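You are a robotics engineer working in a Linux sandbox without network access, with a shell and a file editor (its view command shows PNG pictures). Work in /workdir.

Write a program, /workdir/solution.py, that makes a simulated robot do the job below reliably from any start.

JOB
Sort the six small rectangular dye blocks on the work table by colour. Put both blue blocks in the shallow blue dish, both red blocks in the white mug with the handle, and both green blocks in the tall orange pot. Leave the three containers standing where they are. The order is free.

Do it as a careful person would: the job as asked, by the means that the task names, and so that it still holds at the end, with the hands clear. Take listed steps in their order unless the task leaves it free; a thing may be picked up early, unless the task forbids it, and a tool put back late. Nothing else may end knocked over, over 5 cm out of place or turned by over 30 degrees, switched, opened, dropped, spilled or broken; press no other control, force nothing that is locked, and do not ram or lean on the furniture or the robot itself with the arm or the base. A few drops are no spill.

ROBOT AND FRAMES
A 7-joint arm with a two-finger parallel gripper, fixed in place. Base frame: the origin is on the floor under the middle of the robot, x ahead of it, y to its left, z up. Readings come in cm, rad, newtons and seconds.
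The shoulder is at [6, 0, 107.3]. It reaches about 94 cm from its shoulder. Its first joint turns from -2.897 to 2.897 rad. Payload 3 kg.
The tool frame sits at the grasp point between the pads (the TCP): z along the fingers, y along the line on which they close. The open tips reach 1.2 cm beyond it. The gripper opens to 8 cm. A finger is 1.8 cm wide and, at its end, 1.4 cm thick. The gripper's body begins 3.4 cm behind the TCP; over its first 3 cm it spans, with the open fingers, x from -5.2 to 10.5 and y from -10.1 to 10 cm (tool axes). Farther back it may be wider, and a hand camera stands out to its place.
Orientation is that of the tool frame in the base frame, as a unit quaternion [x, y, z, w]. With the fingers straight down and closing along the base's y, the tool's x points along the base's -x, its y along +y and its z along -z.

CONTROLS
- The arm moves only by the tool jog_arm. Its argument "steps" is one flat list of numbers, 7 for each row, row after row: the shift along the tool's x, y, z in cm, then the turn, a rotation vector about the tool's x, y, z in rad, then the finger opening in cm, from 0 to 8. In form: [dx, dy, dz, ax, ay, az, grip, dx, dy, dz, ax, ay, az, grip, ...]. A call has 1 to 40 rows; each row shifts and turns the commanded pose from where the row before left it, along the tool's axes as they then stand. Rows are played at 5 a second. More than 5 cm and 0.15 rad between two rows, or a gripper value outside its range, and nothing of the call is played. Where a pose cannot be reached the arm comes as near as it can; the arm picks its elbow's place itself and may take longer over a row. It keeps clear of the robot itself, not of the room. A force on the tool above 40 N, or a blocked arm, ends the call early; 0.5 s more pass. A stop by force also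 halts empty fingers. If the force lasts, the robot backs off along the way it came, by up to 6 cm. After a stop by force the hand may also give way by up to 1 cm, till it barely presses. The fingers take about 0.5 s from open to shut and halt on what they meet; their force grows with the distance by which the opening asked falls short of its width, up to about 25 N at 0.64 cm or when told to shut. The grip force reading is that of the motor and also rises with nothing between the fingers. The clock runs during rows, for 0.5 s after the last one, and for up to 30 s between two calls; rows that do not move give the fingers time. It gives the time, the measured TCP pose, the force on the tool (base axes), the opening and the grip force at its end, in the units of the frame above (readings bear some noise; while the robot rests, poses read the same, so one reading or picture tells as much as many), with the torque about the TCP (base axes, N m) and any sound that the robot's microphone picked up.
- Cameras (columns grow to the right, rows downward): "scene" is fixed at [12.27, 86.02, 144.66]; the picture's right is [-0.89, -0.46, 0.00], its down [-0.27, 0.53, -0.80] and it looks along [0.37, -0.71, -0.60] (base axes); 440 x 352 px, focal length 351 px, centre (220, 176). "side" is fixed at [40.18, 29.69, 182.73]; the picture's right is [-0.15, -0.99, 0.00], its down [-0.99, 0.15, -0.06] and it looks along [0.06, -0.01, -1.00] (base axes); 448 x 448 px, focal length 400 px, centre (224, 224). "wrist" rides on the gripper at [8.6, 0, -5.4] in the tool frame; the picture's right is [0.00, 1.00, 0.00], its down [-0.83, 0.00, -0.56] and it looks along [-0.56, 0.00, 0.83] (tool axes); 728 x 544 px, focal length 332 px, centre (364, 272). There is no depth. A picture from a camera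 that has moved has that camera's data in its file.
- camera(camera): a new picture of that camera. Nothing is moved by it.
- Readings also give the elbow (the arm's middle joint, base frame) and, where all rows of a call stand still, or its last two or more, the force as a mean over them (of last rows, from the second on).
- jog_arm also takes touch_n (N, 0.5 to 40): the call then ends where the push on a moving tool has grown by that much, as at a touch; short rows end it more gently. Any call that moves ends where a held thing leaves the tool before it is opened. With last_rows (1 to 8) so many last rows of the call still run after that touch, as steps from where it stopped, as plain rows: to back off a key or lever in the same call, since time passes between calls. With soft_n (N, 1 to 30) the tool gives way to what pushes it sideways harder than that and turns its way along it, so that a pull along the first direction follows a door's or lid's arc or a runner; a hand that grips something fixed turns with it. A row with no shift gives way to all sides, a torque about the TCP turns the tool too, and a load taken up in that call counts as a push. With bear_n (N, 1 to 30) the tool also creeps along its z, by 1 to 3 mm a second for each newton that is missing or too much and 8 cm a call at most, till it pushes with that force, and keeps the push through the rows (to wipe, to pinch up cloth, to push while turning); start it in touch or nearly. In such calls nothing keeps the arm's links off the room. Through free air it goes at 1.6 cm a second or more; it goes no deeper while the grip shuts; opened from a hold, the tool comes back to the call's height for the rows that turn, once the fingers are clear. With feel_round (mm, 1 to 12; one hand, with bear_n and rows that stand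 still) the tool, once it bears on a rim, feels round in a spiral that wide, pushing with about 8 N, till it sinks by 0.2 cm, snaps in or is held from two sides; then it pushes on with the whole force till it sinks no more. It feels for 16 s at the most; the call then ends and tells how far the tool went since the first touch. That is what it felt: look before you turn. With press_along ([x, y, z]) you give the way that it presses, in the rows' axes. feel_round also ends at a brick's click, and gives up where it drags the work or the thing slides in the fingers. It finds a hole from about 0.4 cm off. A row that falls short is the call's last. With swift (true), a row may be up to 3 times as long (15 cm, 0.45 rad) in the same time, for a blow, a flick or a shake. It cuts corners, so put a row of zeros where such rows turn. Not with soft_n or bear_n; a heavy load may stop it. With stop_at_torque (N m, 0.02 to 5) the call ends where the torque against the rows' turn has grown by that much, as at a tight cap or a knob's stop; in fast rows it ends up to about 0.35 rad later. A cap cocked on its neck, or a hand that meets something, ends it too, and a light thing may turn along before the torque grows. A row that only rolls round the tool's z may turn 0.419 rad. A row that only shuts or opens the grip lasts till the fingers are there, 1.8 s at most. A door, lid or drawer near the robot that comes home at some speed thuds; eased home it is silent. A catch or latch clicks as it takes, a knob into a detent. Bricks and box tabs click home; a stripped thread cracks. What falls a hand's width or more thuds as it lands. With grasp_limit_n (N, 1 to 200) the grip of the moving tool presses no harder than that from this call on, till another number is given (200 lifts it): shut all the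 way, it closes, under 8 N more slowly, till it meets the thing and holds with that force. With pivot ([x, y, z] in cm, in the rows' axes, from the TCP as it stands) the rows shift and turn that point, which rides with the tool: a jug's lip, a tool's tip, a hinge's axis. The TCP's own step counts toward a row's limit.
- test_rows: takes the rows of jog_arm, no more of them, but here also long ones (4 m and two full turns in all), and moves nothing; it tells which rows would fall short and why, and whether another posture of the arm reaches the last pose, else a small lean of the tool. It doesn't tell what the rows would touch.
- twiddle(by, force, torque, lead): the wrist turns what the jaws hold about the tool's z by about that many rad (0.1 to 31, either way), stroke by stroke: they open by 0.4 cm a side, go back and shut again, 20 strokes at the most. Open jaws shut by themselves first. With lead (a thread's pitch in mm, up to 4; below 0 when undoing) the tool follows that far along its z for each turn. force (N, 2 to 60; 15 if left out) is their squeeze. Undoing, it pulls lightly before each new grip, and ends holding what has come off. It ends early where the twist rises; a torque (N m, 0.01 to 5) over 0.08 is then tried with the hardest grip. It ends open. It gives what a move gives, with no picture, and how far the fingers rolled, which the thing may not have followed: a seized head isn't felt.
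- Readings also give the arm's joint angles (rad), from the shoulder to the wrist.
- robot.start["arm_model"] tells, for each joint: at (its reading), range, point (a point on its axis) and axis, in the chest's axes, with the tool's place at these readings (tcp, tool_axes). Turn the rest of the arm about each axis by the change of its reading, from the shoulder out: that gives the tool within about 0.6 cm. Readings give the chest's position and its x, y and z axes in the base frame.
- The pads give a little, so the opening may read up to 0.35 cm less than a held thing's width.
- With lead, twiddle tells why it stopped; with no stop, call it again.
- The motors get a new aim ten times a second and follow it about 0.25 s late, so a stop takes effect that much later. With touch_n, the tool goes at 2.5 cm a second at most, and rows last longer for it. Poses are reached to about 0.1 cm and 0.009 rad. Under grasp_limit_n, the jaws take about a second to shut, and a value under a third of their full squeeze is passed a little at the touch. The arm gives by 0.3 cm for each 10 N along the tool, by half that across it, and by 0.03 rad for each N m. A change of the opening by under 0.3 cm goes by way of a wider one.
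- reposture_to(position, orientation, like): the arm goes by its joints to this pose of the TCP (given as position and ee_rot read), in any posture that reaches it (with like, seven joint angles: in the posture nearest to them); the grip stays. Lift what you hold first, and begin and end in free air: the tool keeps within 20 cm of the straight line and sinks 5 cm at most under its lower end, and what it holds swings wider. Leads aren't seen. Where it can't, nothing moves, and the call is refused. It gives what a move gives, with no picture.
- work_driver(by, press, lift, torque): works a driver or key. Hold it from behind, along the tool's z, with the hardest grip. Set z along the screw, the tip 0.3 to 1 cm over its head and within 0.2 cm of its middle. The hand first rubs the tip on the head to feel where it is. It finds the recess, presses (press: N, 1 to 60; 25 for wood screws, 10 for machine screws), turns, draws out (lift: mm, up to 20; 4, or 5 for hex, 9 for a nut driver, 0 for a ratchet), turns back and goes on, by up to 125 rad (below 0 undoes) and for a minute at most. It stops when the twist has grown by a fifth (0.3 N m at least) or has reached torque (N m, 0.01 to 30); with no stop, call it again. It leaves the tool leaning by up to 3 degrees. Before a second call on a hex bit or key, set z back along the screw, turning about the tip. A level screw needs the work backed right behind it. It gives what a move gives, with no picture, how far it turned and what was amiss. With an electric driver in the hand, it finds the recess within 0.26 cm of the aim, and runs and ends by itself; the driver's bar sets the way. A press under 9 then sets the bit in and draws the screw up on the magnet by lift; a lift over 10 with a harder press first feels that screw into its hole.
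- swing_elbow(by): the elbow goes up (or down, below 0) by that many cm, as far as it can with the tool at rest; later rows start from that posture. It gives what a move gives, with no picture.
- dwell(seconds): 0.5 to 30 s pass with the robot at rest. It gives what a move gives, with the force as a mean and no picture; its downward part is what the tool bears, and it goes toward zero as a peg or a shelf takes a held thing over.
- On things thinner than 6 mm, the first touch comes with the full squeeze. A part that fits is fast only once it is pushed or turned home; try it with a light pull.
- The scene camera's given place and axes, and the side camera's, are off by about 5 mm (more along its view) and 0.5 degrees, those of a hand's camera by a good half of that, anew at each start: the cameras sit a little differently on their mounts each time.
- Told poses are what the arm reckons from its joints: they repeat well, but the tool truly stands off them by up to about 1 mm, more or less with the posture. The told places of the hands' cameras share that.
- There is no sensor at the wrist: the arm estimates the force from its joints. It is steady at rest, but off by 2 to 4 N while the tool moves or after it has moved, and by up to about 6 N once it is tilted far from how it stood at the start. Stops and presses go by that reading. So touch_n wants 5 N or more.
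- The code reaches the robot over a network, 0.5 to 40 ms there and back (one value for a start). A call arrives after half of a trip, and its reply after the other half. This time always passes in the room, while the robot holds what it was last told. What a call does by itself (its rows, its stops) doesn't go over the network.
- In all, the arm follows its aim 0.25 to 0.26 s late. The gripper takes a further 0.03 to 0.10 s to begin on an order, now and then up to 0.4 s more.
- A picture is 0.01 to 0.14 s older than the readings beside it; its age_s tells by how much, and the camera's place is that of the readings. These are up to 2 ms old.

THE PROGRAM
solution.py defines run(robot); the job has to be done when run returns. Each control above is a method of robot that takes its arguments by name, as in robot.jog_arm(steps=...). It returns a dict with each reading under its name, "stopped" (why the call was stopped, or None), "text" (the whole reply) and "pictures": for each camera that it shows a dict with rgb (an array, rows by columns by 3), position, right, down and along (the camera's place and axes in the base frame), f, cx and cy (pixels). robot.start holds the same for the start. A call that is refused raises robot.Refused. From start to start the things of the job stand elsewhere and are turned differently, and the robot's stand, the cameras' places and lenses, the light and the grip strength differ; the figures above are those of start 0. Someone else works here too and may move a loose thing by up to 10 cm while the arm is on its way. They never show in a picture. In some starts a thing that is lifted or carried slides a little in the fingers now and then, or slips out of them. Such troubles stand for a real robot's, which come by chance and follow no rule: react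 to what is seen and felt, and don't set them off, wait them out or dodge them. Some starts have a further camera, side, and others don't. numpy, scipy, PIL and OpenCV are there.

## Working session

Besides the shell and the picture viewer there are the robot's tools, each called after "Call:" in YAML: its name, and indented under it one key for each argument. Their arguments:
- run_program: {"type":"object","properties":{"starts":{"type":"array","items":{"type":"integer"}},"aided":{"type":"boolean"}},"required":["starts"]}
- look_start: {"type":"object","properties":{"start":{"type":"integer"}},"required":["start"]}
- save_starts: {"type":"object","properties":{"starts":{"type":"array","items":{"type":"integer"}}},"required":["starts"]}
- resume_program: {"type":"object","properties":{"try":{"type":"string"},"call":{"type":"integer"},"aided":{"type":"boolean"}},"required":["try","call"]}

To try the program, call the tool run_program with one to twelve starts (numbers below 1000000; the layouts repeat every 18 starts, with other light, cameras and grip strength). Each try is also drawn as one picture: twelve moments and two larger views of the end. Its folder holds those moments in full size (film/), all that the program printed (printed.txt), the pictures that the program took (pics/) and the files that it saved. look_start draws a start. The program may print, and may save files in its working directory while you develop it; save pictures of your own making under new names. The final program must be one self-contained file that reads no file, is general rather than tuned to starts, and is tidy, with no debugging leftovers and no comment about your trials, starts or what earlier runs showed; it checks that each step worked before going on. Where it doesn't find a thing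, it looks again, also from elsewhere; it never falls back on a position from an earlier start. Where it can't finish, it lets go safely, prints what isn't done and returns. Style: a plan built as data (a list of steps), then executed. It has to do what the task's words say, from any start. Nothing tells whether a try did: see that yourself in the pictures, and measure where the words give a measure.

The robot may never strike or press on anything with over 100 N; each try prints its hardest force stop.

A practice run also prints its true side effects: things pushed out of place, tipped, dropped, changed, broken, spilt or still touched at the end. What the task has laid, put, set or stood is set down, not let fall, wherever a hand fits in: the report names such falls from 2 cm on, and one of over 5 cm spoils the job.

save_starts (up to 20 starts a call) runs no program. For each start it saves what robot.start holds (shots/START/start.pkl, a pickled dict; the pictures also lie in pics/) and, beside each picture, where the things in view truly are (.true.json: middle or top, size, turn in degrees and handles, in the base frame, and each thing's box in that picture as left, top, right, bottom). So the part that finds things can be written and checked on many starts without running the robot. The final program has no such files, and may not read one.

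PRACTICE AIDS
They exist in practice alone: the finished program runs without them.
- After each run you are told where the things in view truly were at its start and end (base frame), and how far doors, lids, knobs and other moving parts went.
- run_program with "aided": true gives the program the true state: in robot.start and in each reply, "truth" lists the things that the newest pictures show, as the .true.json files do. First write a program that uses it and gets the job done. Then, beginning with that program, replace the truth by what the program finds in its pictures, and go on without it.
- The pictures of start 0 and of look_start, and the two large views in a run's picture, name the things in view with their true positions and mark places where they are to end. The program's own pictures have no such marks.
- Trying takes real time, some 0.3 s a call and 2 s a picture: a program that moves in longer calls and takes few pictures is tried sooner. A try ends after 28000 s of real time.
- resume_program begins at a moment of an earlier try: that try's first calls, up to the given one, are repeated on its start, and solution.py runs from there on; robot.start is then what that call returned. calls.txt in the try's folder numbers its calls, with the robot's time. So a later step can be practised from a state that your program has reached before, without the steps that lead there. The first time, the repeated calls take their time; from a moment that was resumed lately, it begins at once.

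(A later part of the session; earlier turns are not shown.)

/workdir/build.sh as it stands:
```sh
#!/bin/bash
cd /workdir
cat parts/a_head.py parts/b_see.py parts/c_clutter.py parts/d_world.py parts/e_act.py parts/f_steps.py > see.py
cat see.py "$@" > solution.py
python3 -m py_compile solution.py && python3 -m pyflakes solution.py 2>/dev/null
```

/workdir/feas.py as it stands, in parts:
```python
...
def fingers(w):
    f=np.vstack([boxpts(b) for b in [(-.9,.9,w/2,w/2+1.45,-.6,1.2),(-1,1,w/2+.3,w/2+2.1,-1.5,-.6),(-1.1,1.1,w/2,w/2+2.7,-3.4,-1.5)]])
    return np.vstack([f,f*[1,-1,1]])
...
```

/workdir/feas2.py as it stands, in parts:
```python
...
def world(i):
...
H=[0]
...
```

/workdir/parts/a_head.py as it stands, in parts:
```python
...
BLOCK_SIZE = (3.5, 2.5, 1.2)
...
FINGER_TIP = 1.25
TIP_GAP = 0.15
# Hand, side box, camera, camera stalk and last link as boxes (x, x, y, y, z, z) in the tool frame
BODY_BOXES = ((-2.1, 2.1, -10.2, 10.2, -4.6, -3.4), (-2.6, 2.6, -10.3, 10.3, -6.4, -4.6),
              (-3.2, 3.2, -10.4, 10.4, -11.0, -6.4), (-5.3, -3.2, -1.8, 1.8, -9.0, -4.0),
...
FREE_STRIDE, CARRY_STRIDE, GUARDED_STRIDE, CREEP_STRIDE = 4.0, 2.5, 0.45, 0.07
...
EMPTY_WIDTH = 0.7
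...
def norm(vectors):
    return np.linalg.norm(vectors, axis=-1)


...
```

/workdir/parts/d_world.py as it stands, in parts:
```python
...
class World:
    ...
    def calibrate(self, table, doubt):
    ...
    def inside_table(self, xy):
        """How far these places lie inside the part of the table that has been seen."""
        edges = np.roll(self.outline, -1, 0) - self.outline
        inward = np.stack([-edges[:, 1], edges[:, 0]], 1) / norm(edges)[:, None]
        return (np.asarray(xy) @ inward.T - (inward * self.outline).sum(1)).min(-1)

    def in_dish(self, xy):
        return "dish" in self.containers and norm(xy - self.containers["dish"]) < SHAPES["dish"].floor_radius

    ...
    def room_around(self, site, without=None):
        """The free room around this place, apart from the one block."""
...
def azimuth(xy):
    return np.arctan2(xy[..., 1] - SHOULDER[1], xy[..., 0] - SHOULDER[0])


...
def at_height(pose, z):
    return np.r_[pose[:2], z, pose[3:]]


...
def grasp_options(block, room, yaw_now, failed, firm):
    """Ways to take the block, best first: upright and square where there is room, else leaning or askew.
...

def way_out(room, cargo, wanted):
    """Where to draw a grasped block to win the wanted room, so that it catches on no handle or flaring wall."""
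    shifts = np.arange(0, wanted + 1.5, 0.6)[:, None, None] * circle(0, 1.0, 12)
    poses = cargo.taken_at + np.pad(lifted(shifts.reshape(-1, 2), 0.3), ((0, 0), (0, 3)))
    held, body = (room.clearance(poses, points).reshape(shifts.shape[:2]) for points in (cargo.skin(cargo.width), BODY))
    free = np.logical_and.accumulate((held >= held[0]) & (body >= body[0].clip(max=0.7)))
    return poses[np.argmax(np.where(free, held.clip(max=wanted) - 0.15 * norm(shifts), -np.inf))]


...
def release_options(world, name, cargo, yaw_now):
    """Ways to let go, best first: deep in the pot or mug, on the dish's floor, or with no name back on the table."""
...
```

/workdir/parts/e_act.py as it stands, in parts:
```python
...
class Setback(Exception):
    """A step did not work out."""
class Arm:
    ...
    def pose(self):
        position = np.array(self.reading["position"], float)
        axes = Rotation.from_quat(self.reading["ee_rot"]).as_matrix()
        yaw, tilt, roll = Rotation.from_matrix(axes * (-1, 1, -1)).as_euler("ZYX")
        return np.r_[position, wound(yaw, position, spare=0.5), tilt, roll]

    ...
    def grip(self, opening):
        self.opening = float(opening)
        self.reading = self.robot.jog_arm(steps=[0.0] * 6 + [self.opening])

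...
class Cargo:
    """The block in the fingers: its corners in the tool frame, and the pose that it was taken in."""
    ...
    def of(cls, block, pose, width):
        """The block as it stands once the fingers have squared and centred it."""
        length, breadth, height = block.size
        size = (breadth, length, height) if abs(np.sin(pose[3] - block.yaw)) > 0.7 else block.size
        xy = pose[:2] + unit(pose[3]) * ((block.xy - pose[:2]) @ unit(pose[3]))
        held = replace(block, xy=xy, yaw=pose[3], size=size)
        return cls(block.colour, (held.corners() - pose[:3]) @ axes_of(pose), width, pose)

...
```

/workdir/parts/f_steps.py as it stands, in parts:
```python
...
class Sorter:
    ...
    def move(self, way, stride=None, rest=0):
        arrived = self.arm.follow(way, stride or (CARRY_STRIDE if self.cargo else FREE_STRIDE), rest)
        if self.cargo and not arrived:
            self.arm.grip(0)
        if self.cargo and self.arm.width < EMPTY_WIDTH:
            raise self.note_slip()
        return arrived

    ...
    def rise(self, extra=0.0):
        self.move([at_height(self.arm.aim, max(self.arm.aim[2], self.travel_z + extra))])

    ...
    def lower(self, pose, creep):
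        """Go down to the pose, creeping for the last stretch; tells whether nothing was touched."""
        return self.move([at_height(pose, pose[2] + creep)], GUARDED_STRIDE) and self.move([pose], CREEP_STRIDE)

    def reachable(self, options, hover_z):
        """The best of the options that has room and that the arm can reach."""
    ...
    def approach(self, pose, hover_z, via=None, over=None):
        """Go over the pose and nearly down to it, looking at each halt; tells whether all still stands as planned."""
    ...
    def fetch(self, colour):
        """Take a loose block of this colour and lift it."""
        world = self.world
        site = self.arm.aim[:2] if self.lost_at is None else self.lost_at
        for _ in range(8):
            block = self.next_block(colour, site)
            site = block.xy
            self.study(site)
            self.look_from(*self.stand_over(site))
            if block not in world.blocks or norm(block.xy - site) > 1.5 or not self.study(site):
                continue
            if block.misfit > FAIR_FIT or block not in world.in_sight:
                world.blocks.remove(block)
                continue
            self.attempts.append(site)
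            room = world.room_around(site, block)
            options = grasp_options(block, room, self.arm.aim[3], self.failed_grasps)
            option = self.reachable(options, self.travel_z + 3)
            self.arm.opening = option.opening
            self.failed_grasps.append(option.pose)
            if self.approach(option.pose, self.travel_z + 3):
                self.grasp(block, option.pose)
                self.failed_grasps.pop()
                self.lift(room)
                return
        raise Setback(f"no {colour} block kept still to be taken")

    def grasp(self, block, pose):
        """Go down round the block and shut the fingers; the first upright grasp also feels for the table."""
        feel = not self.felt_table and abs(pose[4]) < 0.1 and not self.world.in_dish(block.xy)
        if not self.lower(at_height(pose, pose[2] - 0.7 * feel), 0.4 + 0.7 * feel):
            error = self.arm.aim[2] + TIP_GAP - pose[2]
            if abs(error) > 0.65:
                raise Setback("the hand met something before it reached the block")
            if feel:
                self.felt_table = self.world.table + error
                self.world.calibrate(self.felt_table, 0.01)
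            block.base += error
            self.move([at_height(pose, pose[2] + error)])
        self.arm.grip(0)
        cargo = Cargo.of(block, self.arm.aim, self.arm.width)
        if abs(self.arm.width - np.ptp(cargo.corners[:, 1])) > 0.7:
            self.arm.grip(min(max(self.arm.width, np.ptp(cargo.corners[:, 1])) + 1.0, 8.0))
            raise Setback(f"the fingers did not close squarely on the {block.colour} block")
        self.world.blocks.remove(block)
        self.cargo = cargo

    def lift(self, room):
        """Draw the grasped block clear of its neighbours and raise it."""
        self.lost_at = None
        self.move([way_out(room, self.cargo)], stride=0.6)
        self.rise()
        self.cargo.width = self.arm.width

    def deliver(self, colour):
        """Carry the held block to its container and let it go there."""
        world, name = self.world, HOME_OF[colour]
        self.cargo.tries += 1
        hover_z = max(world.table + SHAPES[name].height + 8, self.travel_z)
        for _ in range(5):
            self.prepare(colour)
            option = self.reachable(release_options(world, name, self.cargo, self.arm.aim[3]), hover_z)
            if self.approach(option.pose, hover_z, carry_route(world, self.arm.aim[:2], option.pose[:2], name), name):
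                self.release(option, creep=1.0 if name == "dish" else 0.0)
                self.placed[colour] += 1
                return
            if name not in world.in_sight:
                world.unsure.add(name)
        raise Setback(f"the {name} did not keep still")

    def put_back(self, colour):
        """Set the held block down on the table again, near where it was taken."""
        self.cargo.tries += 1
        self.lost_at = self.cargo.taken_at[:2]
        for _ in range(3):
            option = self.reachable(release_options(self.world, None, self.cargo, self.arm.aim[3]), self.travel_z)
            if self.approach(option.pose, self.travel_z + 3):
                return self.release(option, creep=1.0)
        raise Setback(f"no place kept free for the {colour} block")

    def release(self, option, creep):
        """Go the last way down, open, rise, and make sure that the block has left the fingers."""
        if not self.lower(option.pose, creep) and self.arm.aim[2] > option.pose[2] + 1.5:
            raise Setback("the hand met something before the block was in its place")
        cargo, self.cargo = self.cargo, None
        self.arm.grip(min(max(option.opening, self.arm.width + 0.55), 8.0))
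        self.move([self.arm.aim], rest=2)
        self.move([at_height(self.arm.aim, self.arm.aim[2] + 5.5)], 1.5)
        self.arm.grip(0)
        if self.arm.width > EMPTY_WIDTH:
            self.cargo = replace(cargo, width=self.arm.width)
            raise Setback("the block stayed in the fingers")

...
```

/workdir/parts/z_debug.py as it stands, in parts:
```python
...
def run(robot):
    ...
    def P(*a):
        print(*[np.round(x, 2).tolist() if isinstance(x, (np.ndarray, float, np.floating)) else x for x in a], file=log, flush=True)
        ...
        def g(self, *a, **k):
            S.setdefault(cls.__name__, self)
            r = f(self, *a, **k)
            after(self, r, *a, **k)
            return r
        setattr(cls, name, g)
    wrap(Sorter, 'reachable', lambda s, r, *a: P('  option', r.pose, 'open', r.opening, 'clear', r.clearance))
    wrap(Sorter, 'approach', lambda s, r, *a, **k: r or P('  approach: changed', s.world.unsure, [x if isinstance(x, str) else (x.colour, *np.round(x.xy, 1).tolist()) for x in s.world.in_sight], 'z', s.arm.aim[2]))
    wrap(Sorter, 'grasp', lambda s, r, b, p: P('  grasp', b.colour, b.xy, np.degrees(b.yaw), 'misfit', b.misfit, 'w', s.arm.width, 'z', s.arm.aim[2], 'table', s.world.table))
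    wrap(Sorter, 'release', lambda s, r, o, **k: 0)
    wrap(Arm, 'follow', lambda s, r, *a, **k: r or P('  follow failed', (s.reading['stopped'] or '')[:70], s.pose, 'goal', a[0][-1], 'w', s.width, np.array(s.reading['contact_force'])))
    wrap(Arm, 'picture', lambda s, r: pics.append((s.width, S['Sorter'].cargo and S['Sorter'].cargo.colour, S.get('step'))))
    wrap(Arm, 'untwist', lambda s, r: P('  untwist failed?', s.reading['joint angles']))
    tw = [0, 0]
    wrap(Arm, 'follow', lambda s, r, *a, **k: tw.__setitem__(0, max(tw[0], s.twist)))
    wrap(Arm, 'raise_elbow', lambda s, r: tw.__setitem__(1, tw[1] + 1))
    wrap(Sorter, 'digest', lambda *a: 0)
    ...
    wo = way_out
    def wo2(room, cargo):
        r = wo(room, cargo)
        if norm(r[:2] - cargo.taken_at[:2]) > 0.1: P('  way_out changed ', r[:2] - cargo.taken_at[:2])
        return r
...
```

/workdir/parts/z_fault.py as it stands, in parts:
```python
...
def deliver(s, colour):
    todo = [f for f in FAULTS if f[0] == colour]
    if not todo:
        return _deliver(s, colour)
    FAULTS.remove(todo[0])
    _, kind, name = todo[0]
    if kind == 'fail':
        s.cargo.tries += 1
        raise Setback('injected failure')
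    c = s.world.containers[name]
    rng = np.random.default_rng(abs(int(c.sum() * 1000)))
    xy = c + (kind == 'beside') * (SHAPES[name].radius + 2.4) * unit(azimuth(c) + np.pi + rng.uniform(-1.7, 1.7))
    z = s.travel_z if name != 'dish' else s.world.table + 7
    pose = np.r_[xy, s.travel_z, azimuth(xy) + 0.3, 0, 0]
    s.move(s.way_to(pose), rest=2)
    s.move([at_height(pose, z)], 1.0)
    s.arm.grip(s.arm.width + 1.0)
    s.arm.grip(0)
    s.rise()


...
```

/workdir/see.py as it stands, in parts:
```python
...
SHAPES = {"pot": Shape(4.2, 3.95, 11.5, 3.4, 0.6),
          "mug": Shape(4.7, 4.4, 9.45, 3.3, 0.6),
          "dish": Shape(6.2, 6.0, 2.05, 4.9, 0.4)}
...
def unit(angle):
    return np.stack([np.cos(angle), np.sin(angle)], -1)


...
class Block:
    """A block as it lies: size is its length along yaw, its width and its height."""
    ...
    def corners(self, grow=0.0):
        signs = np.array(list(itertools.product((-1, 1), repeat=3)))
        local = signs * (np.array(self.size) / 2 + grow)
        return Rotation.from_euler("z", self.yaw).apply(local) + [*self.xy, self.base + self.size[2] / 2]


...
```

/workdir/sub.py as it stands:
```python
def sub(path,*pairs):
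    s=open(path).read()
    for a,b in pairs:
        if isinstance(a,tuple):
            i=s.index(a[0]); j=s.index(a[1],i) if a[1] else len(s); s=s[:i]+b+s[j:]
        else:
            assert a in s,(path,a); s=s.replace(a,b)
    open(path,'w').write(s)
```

```bash
cd /workdir && cat > ed1.py <<'EOF'
from sub import sub
sub('parts/f_steps.py',
(("            self.attempts.append(site)\n", "    def deliver(self, colour):"),
'''            self.attempts.append(site)
            room = world.room_around(site, block)
            option, firm = self.choose_grasp(block, room)
            self.arm.opening = option.opening
            self.failed_grasps.append(option.pose)
            if self.approach(option.pose, self.travel_z + 3):
                self.grasp(block, option.pose, firm)
                self.failed_grasps.pop()
                if firm:
                    return self.lift(room)
                site = self.draw_out(room)
        raise Setback(f"no {colour} block kept still to be taken")

    def choose_grasp(self, block, room):
        """A firm grasp if there is room for one, else a pinch; also tells whether it is firm."""
        for firm in (True, False):
            with suppress(Setback):
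                options = grasp_options(block, room, self.arm.aim[3], self.failed_grasps, firm)
                return self.reachable(options, self.travel_z + 3), firm
        raise Setback(f"the hand has no room at the {block.colour} block")

    def grasp(self, block, pose, firm):
        """Go down round the block and shut the fingers; the first upright grasp also feels for the table."""
        feel = not self.felt_table and abs(pose[4]) < 0.1 and not self.world.in_dish(block.xy)
        if not self.lower(at_height(pose, pose[2] - 0.7 * feel), 0.4 + 0.7 * feel):
            error = self.arm.aim[2] + TIP_GAP - pose[2]
            if abs(error) > 0.65:
                raise Setback("the hand met something before it reached the block")
            if feel:
                self.felt_table = self.world.table + error
                self.world.calibrate(self.felt_table, 0.01)
            block.base += error
            self.move([at_height(pose, pose[2] + error)])
        opening = self.arm.opening
        self.arm.grip(0)
        self.move([self.arm.aim], rest=2)
        cargo = Cargo.of(block, self.arm.aim, self.arm.width)
        square = abs(cargo.width + PAD_GIVE - np.ptp(cargo.corners[:, 1])) < 0.35
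        if not (square if firm else EMPTY_WIDTH < cargo.width < norm(BLOCK_SIZE)):
            self.arm.grip(max(opening, cargo.width + 0.4))
            raise Setback(f"the fingers did not close well on the {block.colour} block")
        self.world.blocks.remove(block)
        self.cargo = cargo

    def lift(self, room):
        """Draw the grasped block clear of its neighbours and raise it."""
        self.lost_at = None
        self.move([way_out(self.world, room, self.cargo, 1.0)], stride=0.6)
        self.rise()
        self.cargo.width = self.arm.width

    def draw_out(self, room):
        """Draw a pinched block into the open and leave it there; returns about where it lies."""
        cargo, self.cargo = self.cargo, None
        self.move([at_height(way_out(self.world, room, cargo, 4.0), cargo.taken_at[2] + 0.1)], GUARDED_STRIDE)
        self.arm.grip(cargo.width + 1.0)
        self.rise()
        return self.arm.aim[:2]

'''),
(("        self.arm.grip(min(max(option.opening", "        if self.arm.width > EMPTY_WIDTH:"),
'''        self.arm.grip(max(option.opening, self.arm.width + 0.55))
        self.move([self.arm.aim], rest=3)
        if on_floor:
            self.move([at_height(self.arm.aim, self.arm.aim[2] + 5.5)], 1.5)
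        self.arm.grip(0)
'''),
('''    def release(self, option, creep):
        """Go the last way down, open, rise, and make sure that the block has left the fingers."""
        if not self.lower(option.pose, creep) and''',
'''    def release(self, option, on_floor):
        """Go the last way down, open, and shut again above the block to make sure that it has left the fingers."""
        if not self.lower(option.pose, 1.0 * on_floor) and'''),
('''self.release(option, creep=1.0 if name == "dish" else 0.0)''','''self.release(option, on_floor=name == "dish")'''),
('''return self.release(option, creep=1.0)''','''return self.release(option, on_floor=True)'''),
)
sub('parts/e_act.py',("self.opening = float(opening)\n","self.opening = min(float(opening), 8.0)\n"))
sub('parts/a_head.py',("TIP_GAP = 0.15\n","TIP_GAP = 0.15\nPAD_GIVE = 0.1\n"))
sub('parts/d_world.py',
("def way_out(room, cargo, wanted):","def way_out(world, room, cargo, wanted):"),
('''    free = np.logical_and.accumulate((held >= held[0]) & (body >= body[0].clip(max=0.7)))
''','''    inside = world.inside_table(poses[:, :2]).reshape(held.shape)
    free = np.logical_and.accumulate((held >= held[0]) & (body >= body[0].clip(max=0.7))
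                                     & (inside >= inside[0].clip(max=3)))
'''))
sub('parts/z_debug.py',
("def wo2(room, cargo):\n        r = wo(room, cargo)","def wo2(world, room, cargo, wanted):\n        r = wo(world, room, cargo, wanted)"),
("P('  way_out changed ', r[:2]","P('  way_out changed ', wanted, r[:2]"),
("lambda s, r, b, p: P('  grasp', b.colour,","lambda s, r, b, p, f: P('  grasp' if f else '  pinch changed ', b.colour,"))
EOF
python3 ed1.py && ./build.sh parts/z_fault.py parts/z_debug.py; cat feas2.py | head -50
```

```text
import json,glob,sys,numpy as np, see
from see import *
def truth(i):
    out={}
    for f in glob.glob(f'shots/{i}/pics/*.true.json'):
        for t in json.load(open(f))['things']: out[(t['name'],tuple(np.round(t['centre'])))]=t
    return list(out.values())
def world(i):
    T=truth(i); w=World(table=76.0); w.outline=np.float32([[-200,-200],[200,-200],[200,200],[-200,200]]); h=None
    for t in T:
        c=np.array(t['centre'][:2]); y=np.radians(t.get('yaw',0))
        if t['name']=='white mug': w.containers['mug']=c-1.25*unit(y); h=y
        if t['name']=='tool pot': w.containers['pot']=c
        if t['name']=='wax cube dish': w.containers['dish']=c
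        if t['name']=='dye block': w.blocks.append(Block('red',c,y,BLOCK_SIZE,76.0,0.05))
    return w,h
see.solidity=lambda views,grid,table,on: (np.zeros((len(LEVELS),1,1)),)*2
see.clutter_heights=lambda t,c,g: np.zeros((g.count,g.count),np.float32)
H=[0]
see.handle_sector=lambda *a: H[0]+np.radians(np.arange(-12,13,4))
def gap(w,b,h):
    c=b.corners()[:,:2]; e=np.vstack([(p+q)/2 for p in c for q in c])
    g={n:norm(e-x).min()-SHAPES[n].radius for n,x in w.containers.items()}
    g['handle']=min(norm(e-(w.containers['mug']+r*unit(h))).min()-.6 for r in (5,5.8,6.6))
    g['block']=min([norm(e[:,None]-o.corners()[:,:2]).min() for o in w.blocks if o is not b])
    return g
if __name__=='__main__':
    rng=np.random.default_rng(int(sys.argv[1])); rows=[]
    for n in range(int(sys.argv[2])):
        i=rng.integers(18); w,h=world(i); H[0]=h
        if len(w.containers)<3: continue
        b=w.blocks[rng.integers(len(w.blocks))]
        for _ in range(200):
            xy0=b.xy.copy(); b.xy=xy0+rng.uniform(3,10)*unit(rng.uniform(0,7)); b.yaw=rng.uniform(0,np.pi)
            g=gap(w,b,h)
            if 0.2<min(g.values())<4: break
            b.xy=xy0
        else: continue
        o=grasp_options(b,w.room_around(b.xy,b),0.5,[])
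        ok=[x for x in o if x.clearance>=.15]
        k=min(g,key=g.get)
        print(i,np.round(b.xy),k,round(g[k],1),*( [round(ok[0].clearance,2),'tilt',round(np.degrees(ok[0].pose[4])),'skew',round((np.degrees(ok[0].pose[3]-b.yaw)+45)%90-45)] if ok else ['NONE',{a:round(v,1) for a,v in g.items()}]),flush=True)
```

```bash
cd /workdir && cat > ed2.py <<'EOF'
from sub import sub
sub('parts/f_steps.py',
('''        if on_floor:
            self.move([at_height(self.arm.aim, self.arm.aim[2] + 5.5)], 1.5)
''','''        if not on_floor:
            self.arm.grip(0)
        self.move([at_height(self.arm.aim, self.arm.aim[2] + 5.5)], 1.5)
'''))
EOF
python3 ed2.py && ./build.sh parts/z_fault.py parts/z_debug.py; cat > feas4.py <<'EOF'
from feas2 import *
for i in range(18):
    w,h=world(i); H[0]=h
    if len(w.containers)<3: print(i,'missing'); continue
    out=[]
    for name in ('pot','mug'):
        for long,tilt in ((0,0),(1,0),(1,0.5),(0,0.7)):
            b=Block('red',np.array([50.,0]),0,BLOCK_SIZE,76,0)
            pose=np.array([50,0,77.45,np.pi/2*long,tilt,0])
            c=Cargo.of(b,pose,3.42 if long else 2.42)
            o=release_options(w,name,c,0.5)
            ok=[x for x in o if x.clearance>=.15]
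            out.append(f"{ok[0].clearance:.2f}/{76+SHAPES[name].height-ok[0].pose[2]:.1f}" if ok else 'NONE')
    print(i,*out,flush=True)
EOF
python3 feas4.py
```

```text
0 0.76/0.8 0.45/0.8 0.45/0.8 0.76/0.8 0.76/1.2 0.76/0.5 0.76/0.2 0.76/1.0
1 0.76/0.8 0.45/0.8 0.45/0.8 0.70/0.5 0.76/1.2 0.76/0.5 0.76/0.2 0.81/1.0
2 0.76/0.8 0.45/0.8 0.45/0.8 0.76/0.5 0.76/1.2 0.76/0.5 0.70/0.8 0.76/1.2
3 0.76/0.8 0.45/0.8 0.45/0.8 0.76/0.5 0.76/1.2 0.76/0.5 0.76/0.2 0.76/1.0
4 0.76/0.8 0.45/0.8 0.45/0.8 0.76/0.5 0.76/1.2 0.76/0.5 0.76/0.2 0.76/1.0
5 0.76/0.8 0.45/0.8 0.45/0.8 0.76/0.5 0.76/1.2 0.76/0.5 0.76/0.2 0.76/1.0
6 0.76/0.8 0.45/0.8 0.45/0.8 0.76/0.5 0.76/1.2 0.76/0.5 0.76/0.2 0.76/1.0
7 0.76/0.8 0.45/0.8 0.45/0.8 0.76/0.5 0.76/1.2 0.76/0.5 0.70/0.8 0.76/1.2
8 0.76/0.8 0.45/0.8 0.45/0.8 0.76/0.5 0.76/1.2 0.76/0.5 0.70/0.8 0.76/1.0
9 0.76/0.8 0.45/0.8 0.45/0.8 0.76/0.5 0.76/1.2 0.76/0.5 0.70/0.8 0.76/1.2
10 0.76/0.8 0.45/0.8 0.45/0.8 0.76/0.5 0.76/1.2 0.76/0.5 0.70/0.8 0.76/1.2
11 0.76/0.8 0.45/0.8 0.45/0.8 0.76/0.8 0.76/1.2 0.76/0.5 0.76/0.2 0.76/1.0
12 0.76/0.8 0.45/0.8 0.45/0.8 0.76/0.5 0.76/1.2 0.76/0.5 0.76/0.2 0.76/1.0
13 0.76/0.8 0.45/0.8 0.45/0.8 0.76/0.5 0.76/1.2 0.76/0.5 0.76/0.2 0.81/1.0
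14 0.76/0.8 0.45/0.8 0.45/0.8 0.76/0.8 0.76/1.2 0.76/0.5 0.70/0.8 0.76/1.0
15 0.76/0.8 0.45/0.8 0.45/0.8 0.76/0.5 0.76/1.2 0.76/0.5 0.76/0.2 0.76/1.0
16 0.76/0.8 0.45/0.8 0.45/0.8 0.70/0.5 0.76/1.2 0.76/0.5 0.76/0.2 0.76/1.0
17 0.76/0.8 0.45/0.8 0.45/0.8 0.76/0.5 0.76/1.2 0.76/0.5 0.76/0.2 0.76/1.0
```

Call:
run_program:
  starts: [15]
  aided: true

```text
start 15: the program ran to its end; ended at 1543 s after 985 calls; force stops 0; side effects: dye block on the floor; dye block on the floor; dye block was dropped, not set down; dye block was dropped, not set down; picture: runs/021_start15/film.png
truly, at the start (base frame, cm): dye block middle [72.0, 6.6, 76.6], turned 177.0 degrees; white mug middle [69.0, -2.2, 80.7], turned -90.0 degrees; dye block middle [59.4, -24.7, 76.6], turned -155.0 degrees; dye block middle [61.0, 2.7, 76.6], turned -164.0 degrees; wax cube dish middle [69.0, -20.0, 77.1], turned -90.0 degrees; dye block middle [60.8, -31.4, 76.6], turned -81.0 degrees; dye block middle [54.6, -11.3, 76.6], turned 81.0 degrees; tool pot middle [52.5, -44.7, 81.8], turned 119.0 degrees; dye block middle [62.5, 10.5, 76.6], turned -68.0 degrees
truly, at the end (base frame, cm): dye block middle [68.8, -1.8, 77.2], turned 75.0 degrees; white mug middle [69.0, -2.2, 80.7], turned -90.0 degrees; dye block middle [26.1, -44.2, 0.6], turned 164.0 degrees; dye block middle [70.4, -17.7, 77.0], turned -34.0 degrees; wax cube dish middle [68.9, -20.2, 77.1], turned -89.0 degrees; dye block middle [66.6, -20.3, 77.0], turned -93.0 degrees; dye block middle [32.7, -48.9, 0.6], turned -10.0 degrees; tool pot middle [52.5, -44.7, 81.8], turned 119.0 degrees; dye block middle [52.4, -44.6, 77.2], turned 20.0 degrees; stain remover spray trigger middle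 [79.3, -78.5, 94.0], turned to -0.0 degrees (shut 0.0, open 20.0); scouring sponge middle [81.0, -67.0, 77.6]; stain remover spray middle [82.0, -80.0, 87.2], turned -30.0 degrees
truly, parts that move: stain remover spray trigger turns from 0 (shut) to 20 (open) degrees: -0 at the start, -0 to -0 on the way, -0 at the end; wax scale tare button slides from 0 (shut) to 2 (open) mm: -0 at the start, -0 to -0 on the way, -0 at the end
Setback in deliver: the green block slipped out of the fingers
Setback in deliver: the green block slipped out of the fingers
Setback in fetch: a loose green block was not found
Setback in deliver: the red block slipped out of the fingers
Setback in deliver: the red block slipped out of the fingers
Setback in fetch: a loose red block was not found
Setback in deliver: the blue block slipped out of the fingers
Setback in deliver: the blue block slipped out of the fingers
Setback in fetch: a loose green block was not found
Setback in fetch: a loose green block was not found
Setback in fetch: a loose green block was not found
Setback in fetch: a loose red block was not found
Setback in fetch: a loose red block was not found
Setback in fetch: a loose red block was not found
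Setback in fetch: a loose green block was not found
Setback in fetch: a loose red block was not found
Not done: 1 green block(s) not known to be in the pot
Not done: 1 red block(s) not known to be in the mug
```

```bash
cd /workdir && cut -c1-230 runs/021_start15/log.txt | head -70
```

```text
overview t 10.8 cpu 1.79 pics 4 mug [68.86, -1.18] dish [68.69, -20.03] pot [52.24, -44.72] 
survey t 42.4 cpu 4.31 pics 16 mug [68.96, -1.14] dish [68.95, -20.08] pot [52.46, -44.74]  r [71.97, 6.52, 0.03] g [54.57, -11.38, 0.04] g [62.48, 10.39, 0.04] b [60.96, 2.58, 0.06] r [59.33, -24.76, 0.04] b [60.76, -31.43, 0.02]
  option [54.57, -11.38, 77.22, 1.41, 0.0, 0.0] open 3.75 clear 2.66
  follow failed stopped in row 11: the force on the tool changed by as much as was ask [54.63, -11.34, 77.25, 1.41, -0.0, 0.0] goal [54.57, -11.38, 76.52, 1.41, 0.0, 0.0] w 3.78 [0.4, -0.2, 1.5]
  grasp green [54.59, -11.35] 81.0 misfit 0.04 w 2.4 z 77.35 table 76.0
fetch green t 83.8 cpu 3.97 pics 24 mug [68.97, -1.15] dish [68.92, -20.06] pot [52.46, -44.74] 
SETBACK the green block slipped out of the fingers
deliver green t 91.5 cpu 0.01 pics 24 mug [68.97, -1.15] dish [68.92, -20.06] pot [52.46, -44.74] 
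  option [62.47, 10.43, 77.4, -1.18, 0.0, -0.0] open 3.75 clear 3.02
  approach: changed set() [('green', 67.9, 14.2)] z 81.44
  option [67.88, 14.17, 77.4, -0.99, 0.0, -0.0] open 3.75 clear 3.02
  grasp green [67.86, 14.17] 121.5 misfit 0.04 w 2.43 z 77.38 table 76.0
fetch green t 165.5 cpu 8.22 pics 40 mug [69.07, -1.05] dish [68.91, -20.04] pot [52.46, -44.74] 
SETBACK the green block slipped out of the fingers
deliver green t 175.4 cpu 0.01 pics 40 mug [69.07, -1.05] dish [68.91, -20.04] pot [52.46, -44.74] 
  option [61.32, -21.45, 77.4, 0.31, 0.0, 0.0] open 4.75 clear 0.45
  pinch changed  green [60.37, -21.35] 175.5 misfit 0.04 w 2.4 z 77.4 table 76.0
  way_out changed  4.0 [-2.7, 4.68]
  option [57.22, -17.22, 77.4, 0.31, 0.0, 0.0] open 3.75 clear 3.3
  grasp green [57.16, -17.24] 18.0 misfit 0.03 w 2.4 z 77.44 table 76.0
fetch green t 242.6 cpu 6.86 pics 53 mug [69.03, -1.1] dish [68.89, -20.09] pot [52.46, -44.74] 
  option [52.48, -44.73, 86.75, 0.35, 0.0, 0.0] open 2.95 clear 0.76
deliver green t 260.4 cpu 2.08 pics 55 mug [69.03, -1.1] dish [68.88, -20.11] pot [52.45, -44.75] 
  filled 11.02
confirm green t 262.5 cpu 0.15 pics 56 mug [69.03, -1.1] dish [68.89, -20.13] pot [52.48, -44.75] 
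SETBACK a loose green block was not found
fetch green t 348.8 cpu 4.23 pics 85 mug [69.01, -1.13] dish [68.94, -20.1] pot [52.46, -44.76] 
  option [72.01, 7.15, 77.68, -1.51, -0.44, -0.0] open 5.0 clear 0.25
  grasp red [71.99, 6.61] 177.0 misfit 0.07 w 3.42 z 77.63 table 76.0
fetch red t 391.6 cpu 4.2 pics 93 mug [68.96, -1.08] dish [68.95, -20.06] pot [52.46, -44.76] 
SETBACK the red block slipped out of the fingers
deliver red t 400.2 cpu 0.01 pics 93 mug [68.96, -1.08] dish [68.95, -20.06] pot [52.46, -44.76] 
  option [59.19, -25.55, 77.4, 0.31, 0.0, 0.0] open 3.75 clear 1.1
  grasp red [59.18, -25.57] 18.0 misfit 0.04 w 2.4 z 77.34 table 76.0
fetch red t 422.4 cpu 2.23 pics 96 mug [68.96, -1.09] dish [68.9, -20.1] pot [52.46, -44.76] 
SETBACK the red block slipped out of the fingers
deliver red t 428.8 cpu 0.01 pics 96 mug [68.96, -1.09] dish [68.9, -20.1] pot [52.46, -44.76] 
  option [67.54, -10.86, 77.71, -2.0, 0.52, -0.0] open 4.25 clear 0.5
  grasp red [67.59, -10.73] 49.5 misfit 0.04 w 2.4 z 77.71 table 76.0
  way_out changed  1.0 [-0.6, 0.0]
fetch red t 470.5 cpu 4.34 pics 104 mug [69.09, -1.15] dish [68.95, -20.07] pot [52.46, -44.76] 
  option [69.15, -0.94, 84.45, -1.87, 0.0, 0.0] open 2.95 clear 0.81
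deliver red t 486.5 cpu 2.05 pics 106 mug [69.02, -1.07] dish [68.95, -20.07] pot [52.46, -44.76] 
  filled 8.17
confirm red t 489.1 cpu 0.14 pics 107 mug [69.05, -1.16] dish [68.95, -20.07] pot [52.46, -44.76] 
SETBACK a loose red block was not found
fetch red t 577.0 cpu 4.36 pics 136 mug [69.04, -1.14] dish [68.96, -20.08] pot [52.47, -44.76] 
  option [60.76, -31.47, 77.4, 1.73, 0.0, 0.0] open 3.75 clear 3.13
  grasp blue [60.81, -31.44] 99.0 misfit 0.03 w 2.4 z 77.38 table 76.0
fetch blue t 633.7 cpu 4.36 pics 149 mug [69.04, -1.2] dish [68.94, -20.16] pot [52.48, -44.75] 
SETBACK the blue block slipped out of the fingers
deliver blue t 641.6 cpu 0.01 pics 149 mug [69.04, -1.2] dish [68.94, -20.16] pot [52.48, -44.75] 
  option [59.91, 2.32, 77.72, 3.43, 0.7, 0.0] open 3.75 clear 1.75
  grasp blue [60.92, 2.63] 16.5 misfit 0.04 w 2.43 z 77.67 table 76.0
fetch blue t 681.9 cpu 4.7 pics 157 mug [68.99, -1.09] dish [68.92, -20.09] pot [52.48, -44.75] 
SETBACK the blue block slipped out of the fingers
deliver blue t 692.8 cpu 0.01 pics 157 mug [68.99, -1.09] dish [68.92, -20.09] pot [52.48, -44.75] 
  option [65.16, 4.94, 77.71, 1.94, 0.79, 0.0] open 4.75 clear 0.83
  grasp blue [65.22, 4.72] 21.0 misfit 0.04 w 3.42 z 77.72 table 76.0
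  way_out changed  1.0 [0.3, 0.52]
fetch blue t 719.1 cpu 2.11 pics 160 mug [69.02, -1.03] dish [68.92, -20.06] pot [52.48, -44.75] 
  option [66.35, -20.04, 78.18, 3.08, 0.78, 0.0] open 4.22 clear 0.76
deliver blue t 741.0 cpu 2.45 pics 162 mug [69.02, -1.03] dish [68.89, -20.06] pot [52.48, -44.75] 
  filled 8.17
confirm blue t 745.4 cpu 0.16 pics 163 mug [69.02, -1.03] dish [68.87, -20.13] pot [52.48, -44.75] 
  option [69.29, -8.07, 77.72, -1.61, 0.61, -0.0] open 5.0 clear 0.25
  grasp blue [69.37, -7.41] 169.5 misfit 0.08 w 3.39 z 77.7 table 76.0
  way_out changed  1.0 [0.0, -2.4]
fetch blue t 776.0 cpu 2.09 pics 166 mug [69.11, -1.1] dish [68.87, -20.15] pot [52.48, -44.75] 
  option [69.73, -18.6, 78.36, -2.16, 0.5, 0.0] open 4.19 clear 0.7
```

View /workdir/runs/021_start15/film.png

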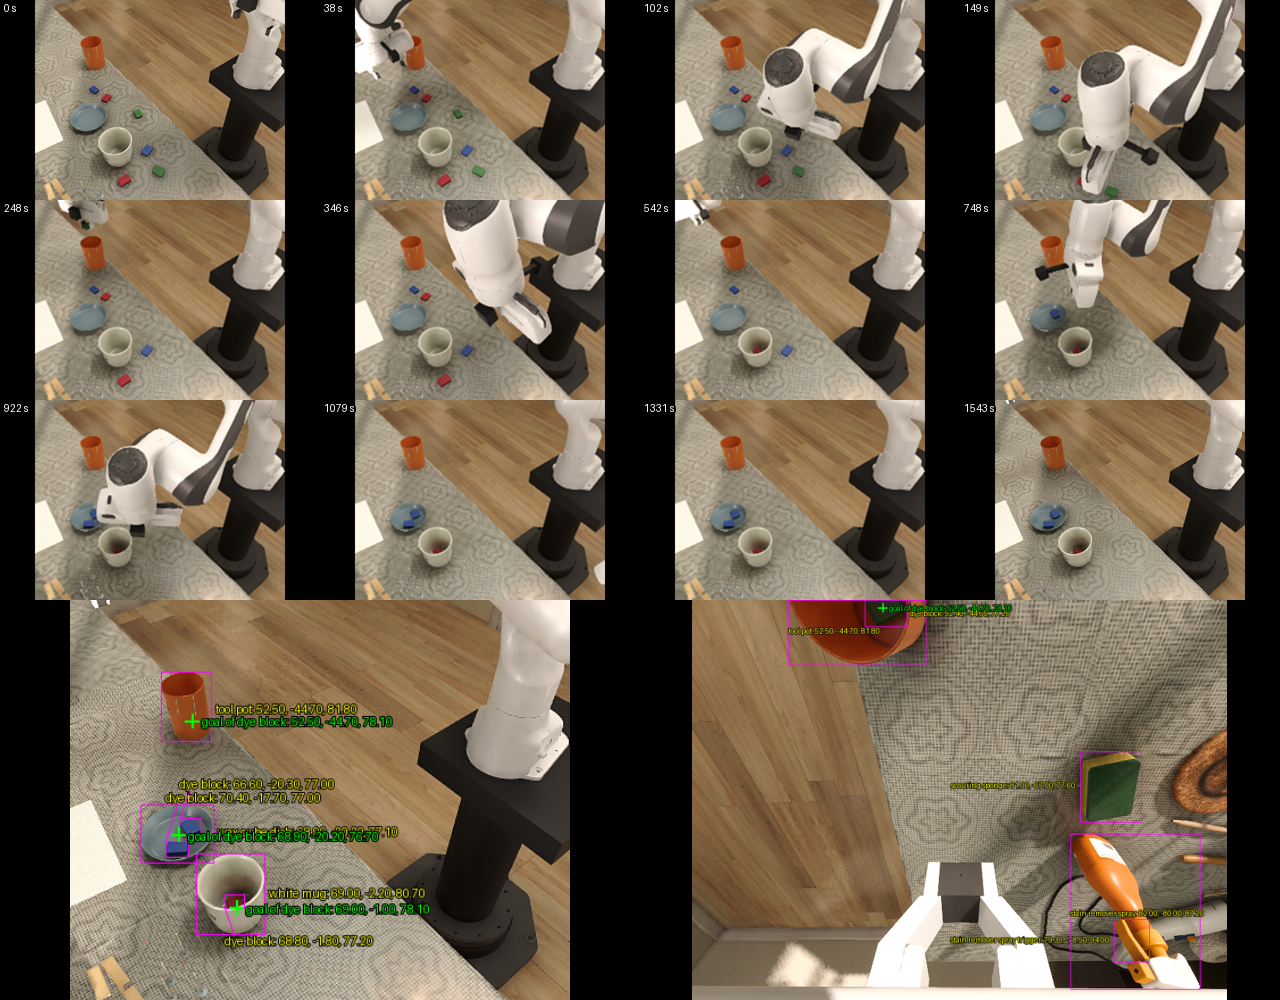

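```bash
cd /workdir && cat > ed3.py <<'EOF'
from sub import sub
sub('parts/z_fault.py',
("""    xy = c + (kind == 'beside') * (SHAPES[name].radius + 2.4) * unit(azimuth(c) + np.pi + rng.uniform(-1.7, 1.7))
""","""    for k in range(200):
        xy = c + (kind == 'beside') * (SHAPES[name].radius + 2.4) * unit(azimuth(c) + np.pi + rng.uniform(-1.9, 1.9))
        if s.world.inside_table(xy) > 9 - k * 0.02:
            break
"""))
EOF
python3 ed3.py && ./build.sh parts/z_fault.py parts/z_debug.py
```

```text
(no output)
```

Call:
run_program:
  starts: [4,5,9,12,17]
  aided: true

```text
start 4: the program ran to its end; ended at 1724 s after 1145 calls; force stops 0; side effects: none; picture: runs/022_start4/film.png
truly, at the start (base frame, cm): dye block middle [39.7, 42.6, 76.6], turned -41.0 degrees; white mug middle [47.8, 46.1, 80.7], turned -39.0 degrees; dye block middle [55.9, 16.6, 76.6], turned -58.0 degrees; dye block middle [44.1, 31.3, 76.6], turned -63.0 degrees; wax cube dish middle [66.5, 30.4, 77.1], turned -35.0 degrees; dye block middle [68.7, 5.5, 76.6], turned 97.0 degrees; dye block middle [51.8, 30.5, 76.6], turned 18.0 degrees; tool pot middle [79.8, 15.8, 81.8], turned -39.0 degrees; dye block middle [38.4, 55.4, 76.6], turned -83.0 degrees
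truly, at the end (base frame, cm): dye block middle [47.4, 45.8, 78.4], turned 121.0 degrees; white mug middle [47.8, 46.1, 80.7], turned -39.0 degrees; dye block middle [46.2, 46.3, 77.2], turned -145.0 degrees; dye block middle [68.5, 29.3, 77.0], turned -111.0 degrees; wax cube dish middle [66.5, 30.4, 77.1], turned -35.0 degrees; dye block middle [68.8, 29.2, 78.2], turned 72.0 degrees; dye block middle [78.4, 15.4, 78.4], turned -54.0 degrees; tool pot middle [79.8, 15.9, 81.8], turned -40.0 degrees; dye block middle [79.7, 16.1, 77.2], turned -154.0 degrees; stain remover spray trigger middle [111.6, 0.7, 94.0], turned to -0.0 degrees (shut 0.0, open 20.0); scouring sponge middle [104.6, 9.9, 77.6]; stain remover spray middle [114.6, 1.5, 87.2], turned 15.0 degrees; paper towel middle [83.7, 42.2, 76.0], its own corners [[68.9, 43.8, 76.0], [82.1, 27.4, 76.0], [98.4, 40.6, 76.0], [85.3, 57.0, 76.0]], 100% lying open; small dosing cup middle [110.9, 31.7, 78.2], turned -105.0 degrees; silicone mat middle [107.8, 37.0, 76.1], turned -105.0 degrees; round cork trivet middle [116.1, 23.7, 76.5], turned -105.0 degrees
truly, parts that move: stain remover spray trigger turns from 0 (shut) to 20 (open) degrees: -0 at the start, -0 to -0 on the way, -0 at the end; wax scale tare button slides from 0 (shut) to 2 (open) mm: -0 at the start, -0 to -0 on the way, -0 at the end
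Setback in deliver: the green block slipped out of the fingers
Setback in deliver: the green block slipped out of the fingers
Setback in deliver: the red block slipped out of the fingers
Setback in deliver: the red block slipped out of the fingers
Setback in deliver: the blue block slipped out of the fingers
Setback in deliver: the blue block slipped out of the fingers
Setback in fetch: a loose blue block was not found
Setback in fetch: a loose blue block was not found
Setback in fetch: a loose blue block was not found
Setback in fetch: a loose blue block was not found
Setback in fetch: a loose blue block was not found
Not done: 1 blue block(s) not known to be in the dish

start 5: the program ran to its end; ended at 807 s after 492 calls; force stops 0; side effects: none; picture: runs/022_start5/film.png
truly, at the start (base frame, cm): dye block middle [34.3, 39.9, 76.6], turned -31.0 degrees; white mug middle [42.2, 47.7, 80.7], turned -134.0 degrees; dye block middle [63.1, 19.9, 76.6], turned 74.0 degrees; dye block middle [51.4, 40.0, 76.6], turned 151.0 degrees; wax cube dish middle [59.1, 32.4, 77.1], turned 149.0 degrees; dye block middle [69.6, 4.9, 76.6], turned -101.0 degrees; dye block middle [54.0, 20.1, 76.6], turned -124.0 degrees; tool pot middle [72.1, 23.8, 81.8], turned -50.0 degrees; dye block middle [23.8, 42.4, 76.6], turned -90.0 degrees; tabbed wick middle [52.3, 51.8, 79.0], turned -45.0 degrees; tabbed wick middle [48.3, 57.1, 79.0], turned -45.0 degrees; tabbed wick middle [53.1, 56.1, 79.0], turned -45.0 degrees
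truly, at the end (base frame, cm): dye block middle [44.2, 48.9, 78.4], turned 2.0 degrees; white mug middle [42.2, 47.7, 80.7], turned -134.0 degrees; dye block middle [43.7, 47.8, 77.2], turned 42.0 degrees; dye block middle [57.9, 30.5, 77.0], turned 56.0 degrees; wax cube dish middle [59.1, 32.4, 77.1], turned 149.0 degrees; dye block middle [61.2, 33.6, 77.0], turned -74.0 degrees; dye block middle [70.6, 24.6, 78.4], turned -118.0 degrees; tool pot middle [72.1, 23.8, 81.8], turned -50.0 degrees; dye block middle [72.2, 23.9, 77.2], turned -156.0 degrees; stain remover spray trigger middle [108.1, -2.9, 94.0], turned to -0.0 degrees (shut 0.0, open 20.0); scouring sponge middle [101.1, 6.4, 77.6]; stain remover spray middle [111.0, -2.1, 87.2], turned 15.0 degrees; small dosing cup middle [107.4, 28.1, 78.2], turned -105.0 degrees; paper towel middle [80.1, 38.7, 76.0], its own corners [[65.4, 40.2, 76.0], [78.6, 23.9, 76.0], [94.9, 37.1, 76.0], [81.7, 53.4, 76.0]], 100% lying open; round cork trivet middle [112.6, 20.2, 76.5], turned -105.0 degrees; silicone mat middle [104.3, 33.4, 76.1], turned -105.0 degrees
truly, parts that move: stain remover spray trigger turns from 0 (shut) to 20 (open) degrees: -0 at the start, -0 to -0 on the way, -0 at the end
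Setback in deliver: the green block slipped out of the fingers
Setback in deliver: the green block slipped out of the fingers
Setback in deliver: the red block slipped out of the fingers
Setback in deliver: the red block slipped out of the fingers
Setback in deliver: the blue block slipped out of the fingers
Setback in deliver: the blue block slipped out of the fingers
All six blocks are sorted

start 9: the program ran to its end; ended at 806 s after 507 calls; force stops 0; side effects: none; picture: runs/022_start9/film.png
truly, at the start (base frame, cm): dye block middle [32.1, 42.9, 76.6], turned 146.0 degrees; white mug middle [51.2, 48.7, 80.7], turned 143.0 degrees; dye block middle [55.8, 19.5, 76.6], turned 151.0 degrees; dye block middle [44.0, 41.3, 76.6], turned 83.0 degrees; wax cube dish middle [63.3, 30.6, 77.1], turned -27.0 degrees; dye block middle [73.4, 13.0, 76.6], turned 136.0 degrees; dye block middle [48.4, 30.2, 76.6], turned -48.0 degrees; tool pot middle [77.8, 22.7, 81.8], turned -45.0 degrees; dye block middle [32.4, 52.3, 76.6], turned -88.0 degrees
truly, at the end (base frame, cm): dye block middle [52.2, 47.8, 78.4], turned 89.0 degrees; white mug middle [51.2, 48.7, 80.7], turned 143.0 degrees; dye block middle [53.2, 48.0, 77.2], turned -90.0 degrees; dye block middle [61.3, 31.7, 77.0], turned -48.0 degrees; wax cube dish middle [63.3, 30.6, 77.1], turned -27.0 degrees; dye block middle [66.2, 30.6, 77.0], turned 92.0 degrees; dye block middle [77.1, 23.8, 78.4], turned -121.0 degrees; tool pot middle [77.8, 24.0, 81.8], turned -54.0 degrees; dye block middle [77.9, 23.6, 77.2], turned -160.0 degrees; scouring sponge middle [104.6, 9.9, 77.6]; paper towel middle [83.7, 42.2, 76.0], its own corners [[68.9, 43.8, 76.0], [82.1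, 27.4, 76.0], [98.4, 40.6, 76.0], [85.3, 57.0, 76.0]], 100% lying open; stain remover spray trigger middle [111.6, 0.7, 94.0], turned to -0.0 degrees (shut 0.0, open 20.0); small dosing cup middle [110.9, 31.7, 78.2], turned -105.0 degrees; bamboo skewer middle [96.3, 53.6, 87.0], turned -105.0 degrees; stain remover spray middle [114.6, 1.5, 87.2], turned 15.0 degrees; silicone mat middle [107.8, 37.0, 76.1], turned -105.0 degrees
truly, parts that move: stain remover spray trigger turns from 0 (shut) to 20 (open) degrees: -0 at the start, -0 to -0 on the way, -0 at the end
Setback in deliver: the green block slipped out of the fingers
Setback in deliver: the green block slipped out of the fingers
Setback in deliver: the red block slipped out of the fingers
Setback in deliver: the red block slipped out of the fingers
Setback in deliver: the blue block slipped out of the fingers
Setback in deliver: the blue block slipped out of the fingers
All six blocks are sorted

start 12: the program ran to its end; ended at 788 s after 487 calls; force stops 0; side effects: none; picture: runs/022_start12/film.png
truly, at the start (base frame, cm): dye block middle [38.6, 42.3, 76.6], turned -114.0 degrees; white mug middle [51.6, 41.7, 80.7], turned -135.0 degrees; dye block middle [73.3, 24.1, 76.6], turned -176.0 degrees; dye block middle [43.4, 33.2, 76.6], turned 106.0 degrees; wax cube dish middle [66.5, 31.1, 77.1], turned -45.0 degrees; dye block middle [73.2, 5.4, 76.6], turned 92.0 degrees; dye block middle [56.8, 23.3, 76.6], turned -102.0 degrees; tool pot middle [82.3, 16.5, 81.8], turned 168.0 degrees; dye block middle [38.7, 49.2, 76.6], turned -52.0 degrees
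truly, at the end (base frame, cm): dye block middle [59.5, 42.2, 78.4], turned -167.0 degrees; white mug middle [58.9, 41.3, 80.7], turned -134.0 degrees; dye block middle [59.7, 42.1, 77.2], turned -77.0 degrees; dye block middle [64.1, 32.7, 77.0], turned -138.0 degrees; wax cube dish middle [66.5, 31.1, 77.1], turned -45.0 degrees; dye block middle [66.4, 28.7, 77.0], turned -89.0 degrees; dye block middle [82.2, 16.4, 77.2], turned -152.0 degrees; tool pot middle [82.3, 16.5, 81.8], turned 168.0 degrees; dye block middle [82.3, 16.5, 78.4], turned -153.0 degrees; paper towel middle [87.2, 38.6, 76.0], its own corners [[72.5, 40.2, 76.0], [85.6, 23.9, 76.0], [102.0, 37.0, 76.0], [88.8, 53.4, 76.0]], 100% lying open; scouring sponge middle [108.2, 6.4, 77.6]; stain remover spray trigger middle [115.1, -2.9, 94.0], turned to -0.0 degrees (shut 0.0, open 20.0); small dosing cup middle [114.4, 28.1, 78.2], turned -105.0 degrees; bamboo skewer middle [99.8, 50.0, 87.0], turned -105.0 degrees; stain remover spray middle [118.1, -2.1, 87.2], turned 15.0 degrees; silicone mat middle [111.4, 33.4, 76.1], turned -105.0 degrees
truly, parts that move: stain remover spray trigger turns from 0 (shut) to 20 (open) degrees: -0 at the start, -0 to -0 on the way, -0 at the end
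Setback in deliver: the green block slipped out of the fingers
Setback in deliver: the green block slipped out of the fingers
Setback in deliver: the red block slipped out of the fingers
Setback in deliver: the red block slipped out of the fingers
Setback in deliver: the blue block slipped out of the fingers
Setback in deliver: the blue block slipped out of the fingers
All six blocks are sorted

start 17: the program ran to its end; ended at 770 s after 480 calls; force stops 0; side effects: dye block was dropped, not set down; dye block was dropped, not set down; dye block was let fall 12 cm into its place; dye block was let fall 13 cm into its place; picture: runs/022_start17/film.png
truly, at the start (base frame, cm): dye block middle [46.0, 56.1, 76.6], turned -124.0 degrees; white mug middle [58.5, 47.7, 80.7], turned 43.0 degrees; dye block middle [68.2, 26.0, 76.6], turned 4.0 degrees; dye block middle [40.2, 36.8, 76.6], turned -73.0 degrees; wax cube dish middle [62.9, 34.6, 77.1], turned -45.0 degrees; dye block middle [65.0, 10.3, 76.6], turned -16.0 degrees; dye block middle [46.9, 26.0, 76.6], turned 158.0 degrees; tool pot middle [75.2, 11.6, 81.8], turned -137.0 degrees; dye block middle [36.6, 50.3, 76.6], turned 133.0 degrees
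truly, at the end (base frame, cm): dye block middle [57.4, 46.8, 77.2], turned 17.0 degrees; white mug middle [58.5, 47.7, 80.7], turned 43.0 degrees; dye block middle [59.2, 42.4, 77.3], turned 35.0 degrees; dye block middle [63.2, 37.2, 77.0], turned -147.0 degrees; wax cube dish middle [62.9, 34.6, 77.1], turned -45.0 degrees; dye block middle [60.6, 41.2, 77.2], turned 17.0 degrees; dye block middle [75.1, 10.1, 78.4], turned 30.0 degrees; tool pot middle [76.2, 10.8, 81.8], turned -127.0 degrees; dye block middle [76.1, 11.2, 77.2], turned 74.0 degrees; stain remover spray trigger middle [111.6, 0.6, 94.0], turned to -0.0 degrees (shut 0.0, open 20.0); scouring sponge middle [104.7, 9.9, 77.6]; stain remover spray middle [114.6, 1.4, 87.2], turned 15.0 degrees
truly, parts that move: stain remover spray trigger turns from 0 (shut) to 20 (open) degrees: -0 at the start, -0 to -0 on the way, -0 at the end
Setback in deliver: the green block slipped out of the fingers
Setback in deliver: the green block slipped out of the fingers
Setback in deliver: the red block slipped out of the fingers
Setback in deliver: the red block slipped out of the fingers
Setback in fetch: the hand has no room at the red block
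Setback in deliver: the blue block slipped out of the fingers
Setback in deliver: the blue block slipped out of the fingers
Setback in fetch: the hand has no room at the blue block
Setback in fetch: the hand has no room at the red block
Setback in fetch: the hand has no room at the red block
Setback in fetch: the hand has no room at the red block
Setback in fetch: the hand has no room at the blue block
Setback in fetch: the hand has no room at the blue block
Setback in fetch: the hand has no room at the blue block
Setback in fetch: the hand has no room at the red block
Setback in fetch: the hand has no room at the blue block
Setback in inspect: a block is still lying outside its container
Setback in inspect: a block is still lying outside its container
Setback in inspect: a block is still lying outside its container
Setback in inspect: a block is still lying outside its container
Not done: 1 red block(s) not known to be in the mug
Not done: 1 blue block(s) not known to be in the dish
```

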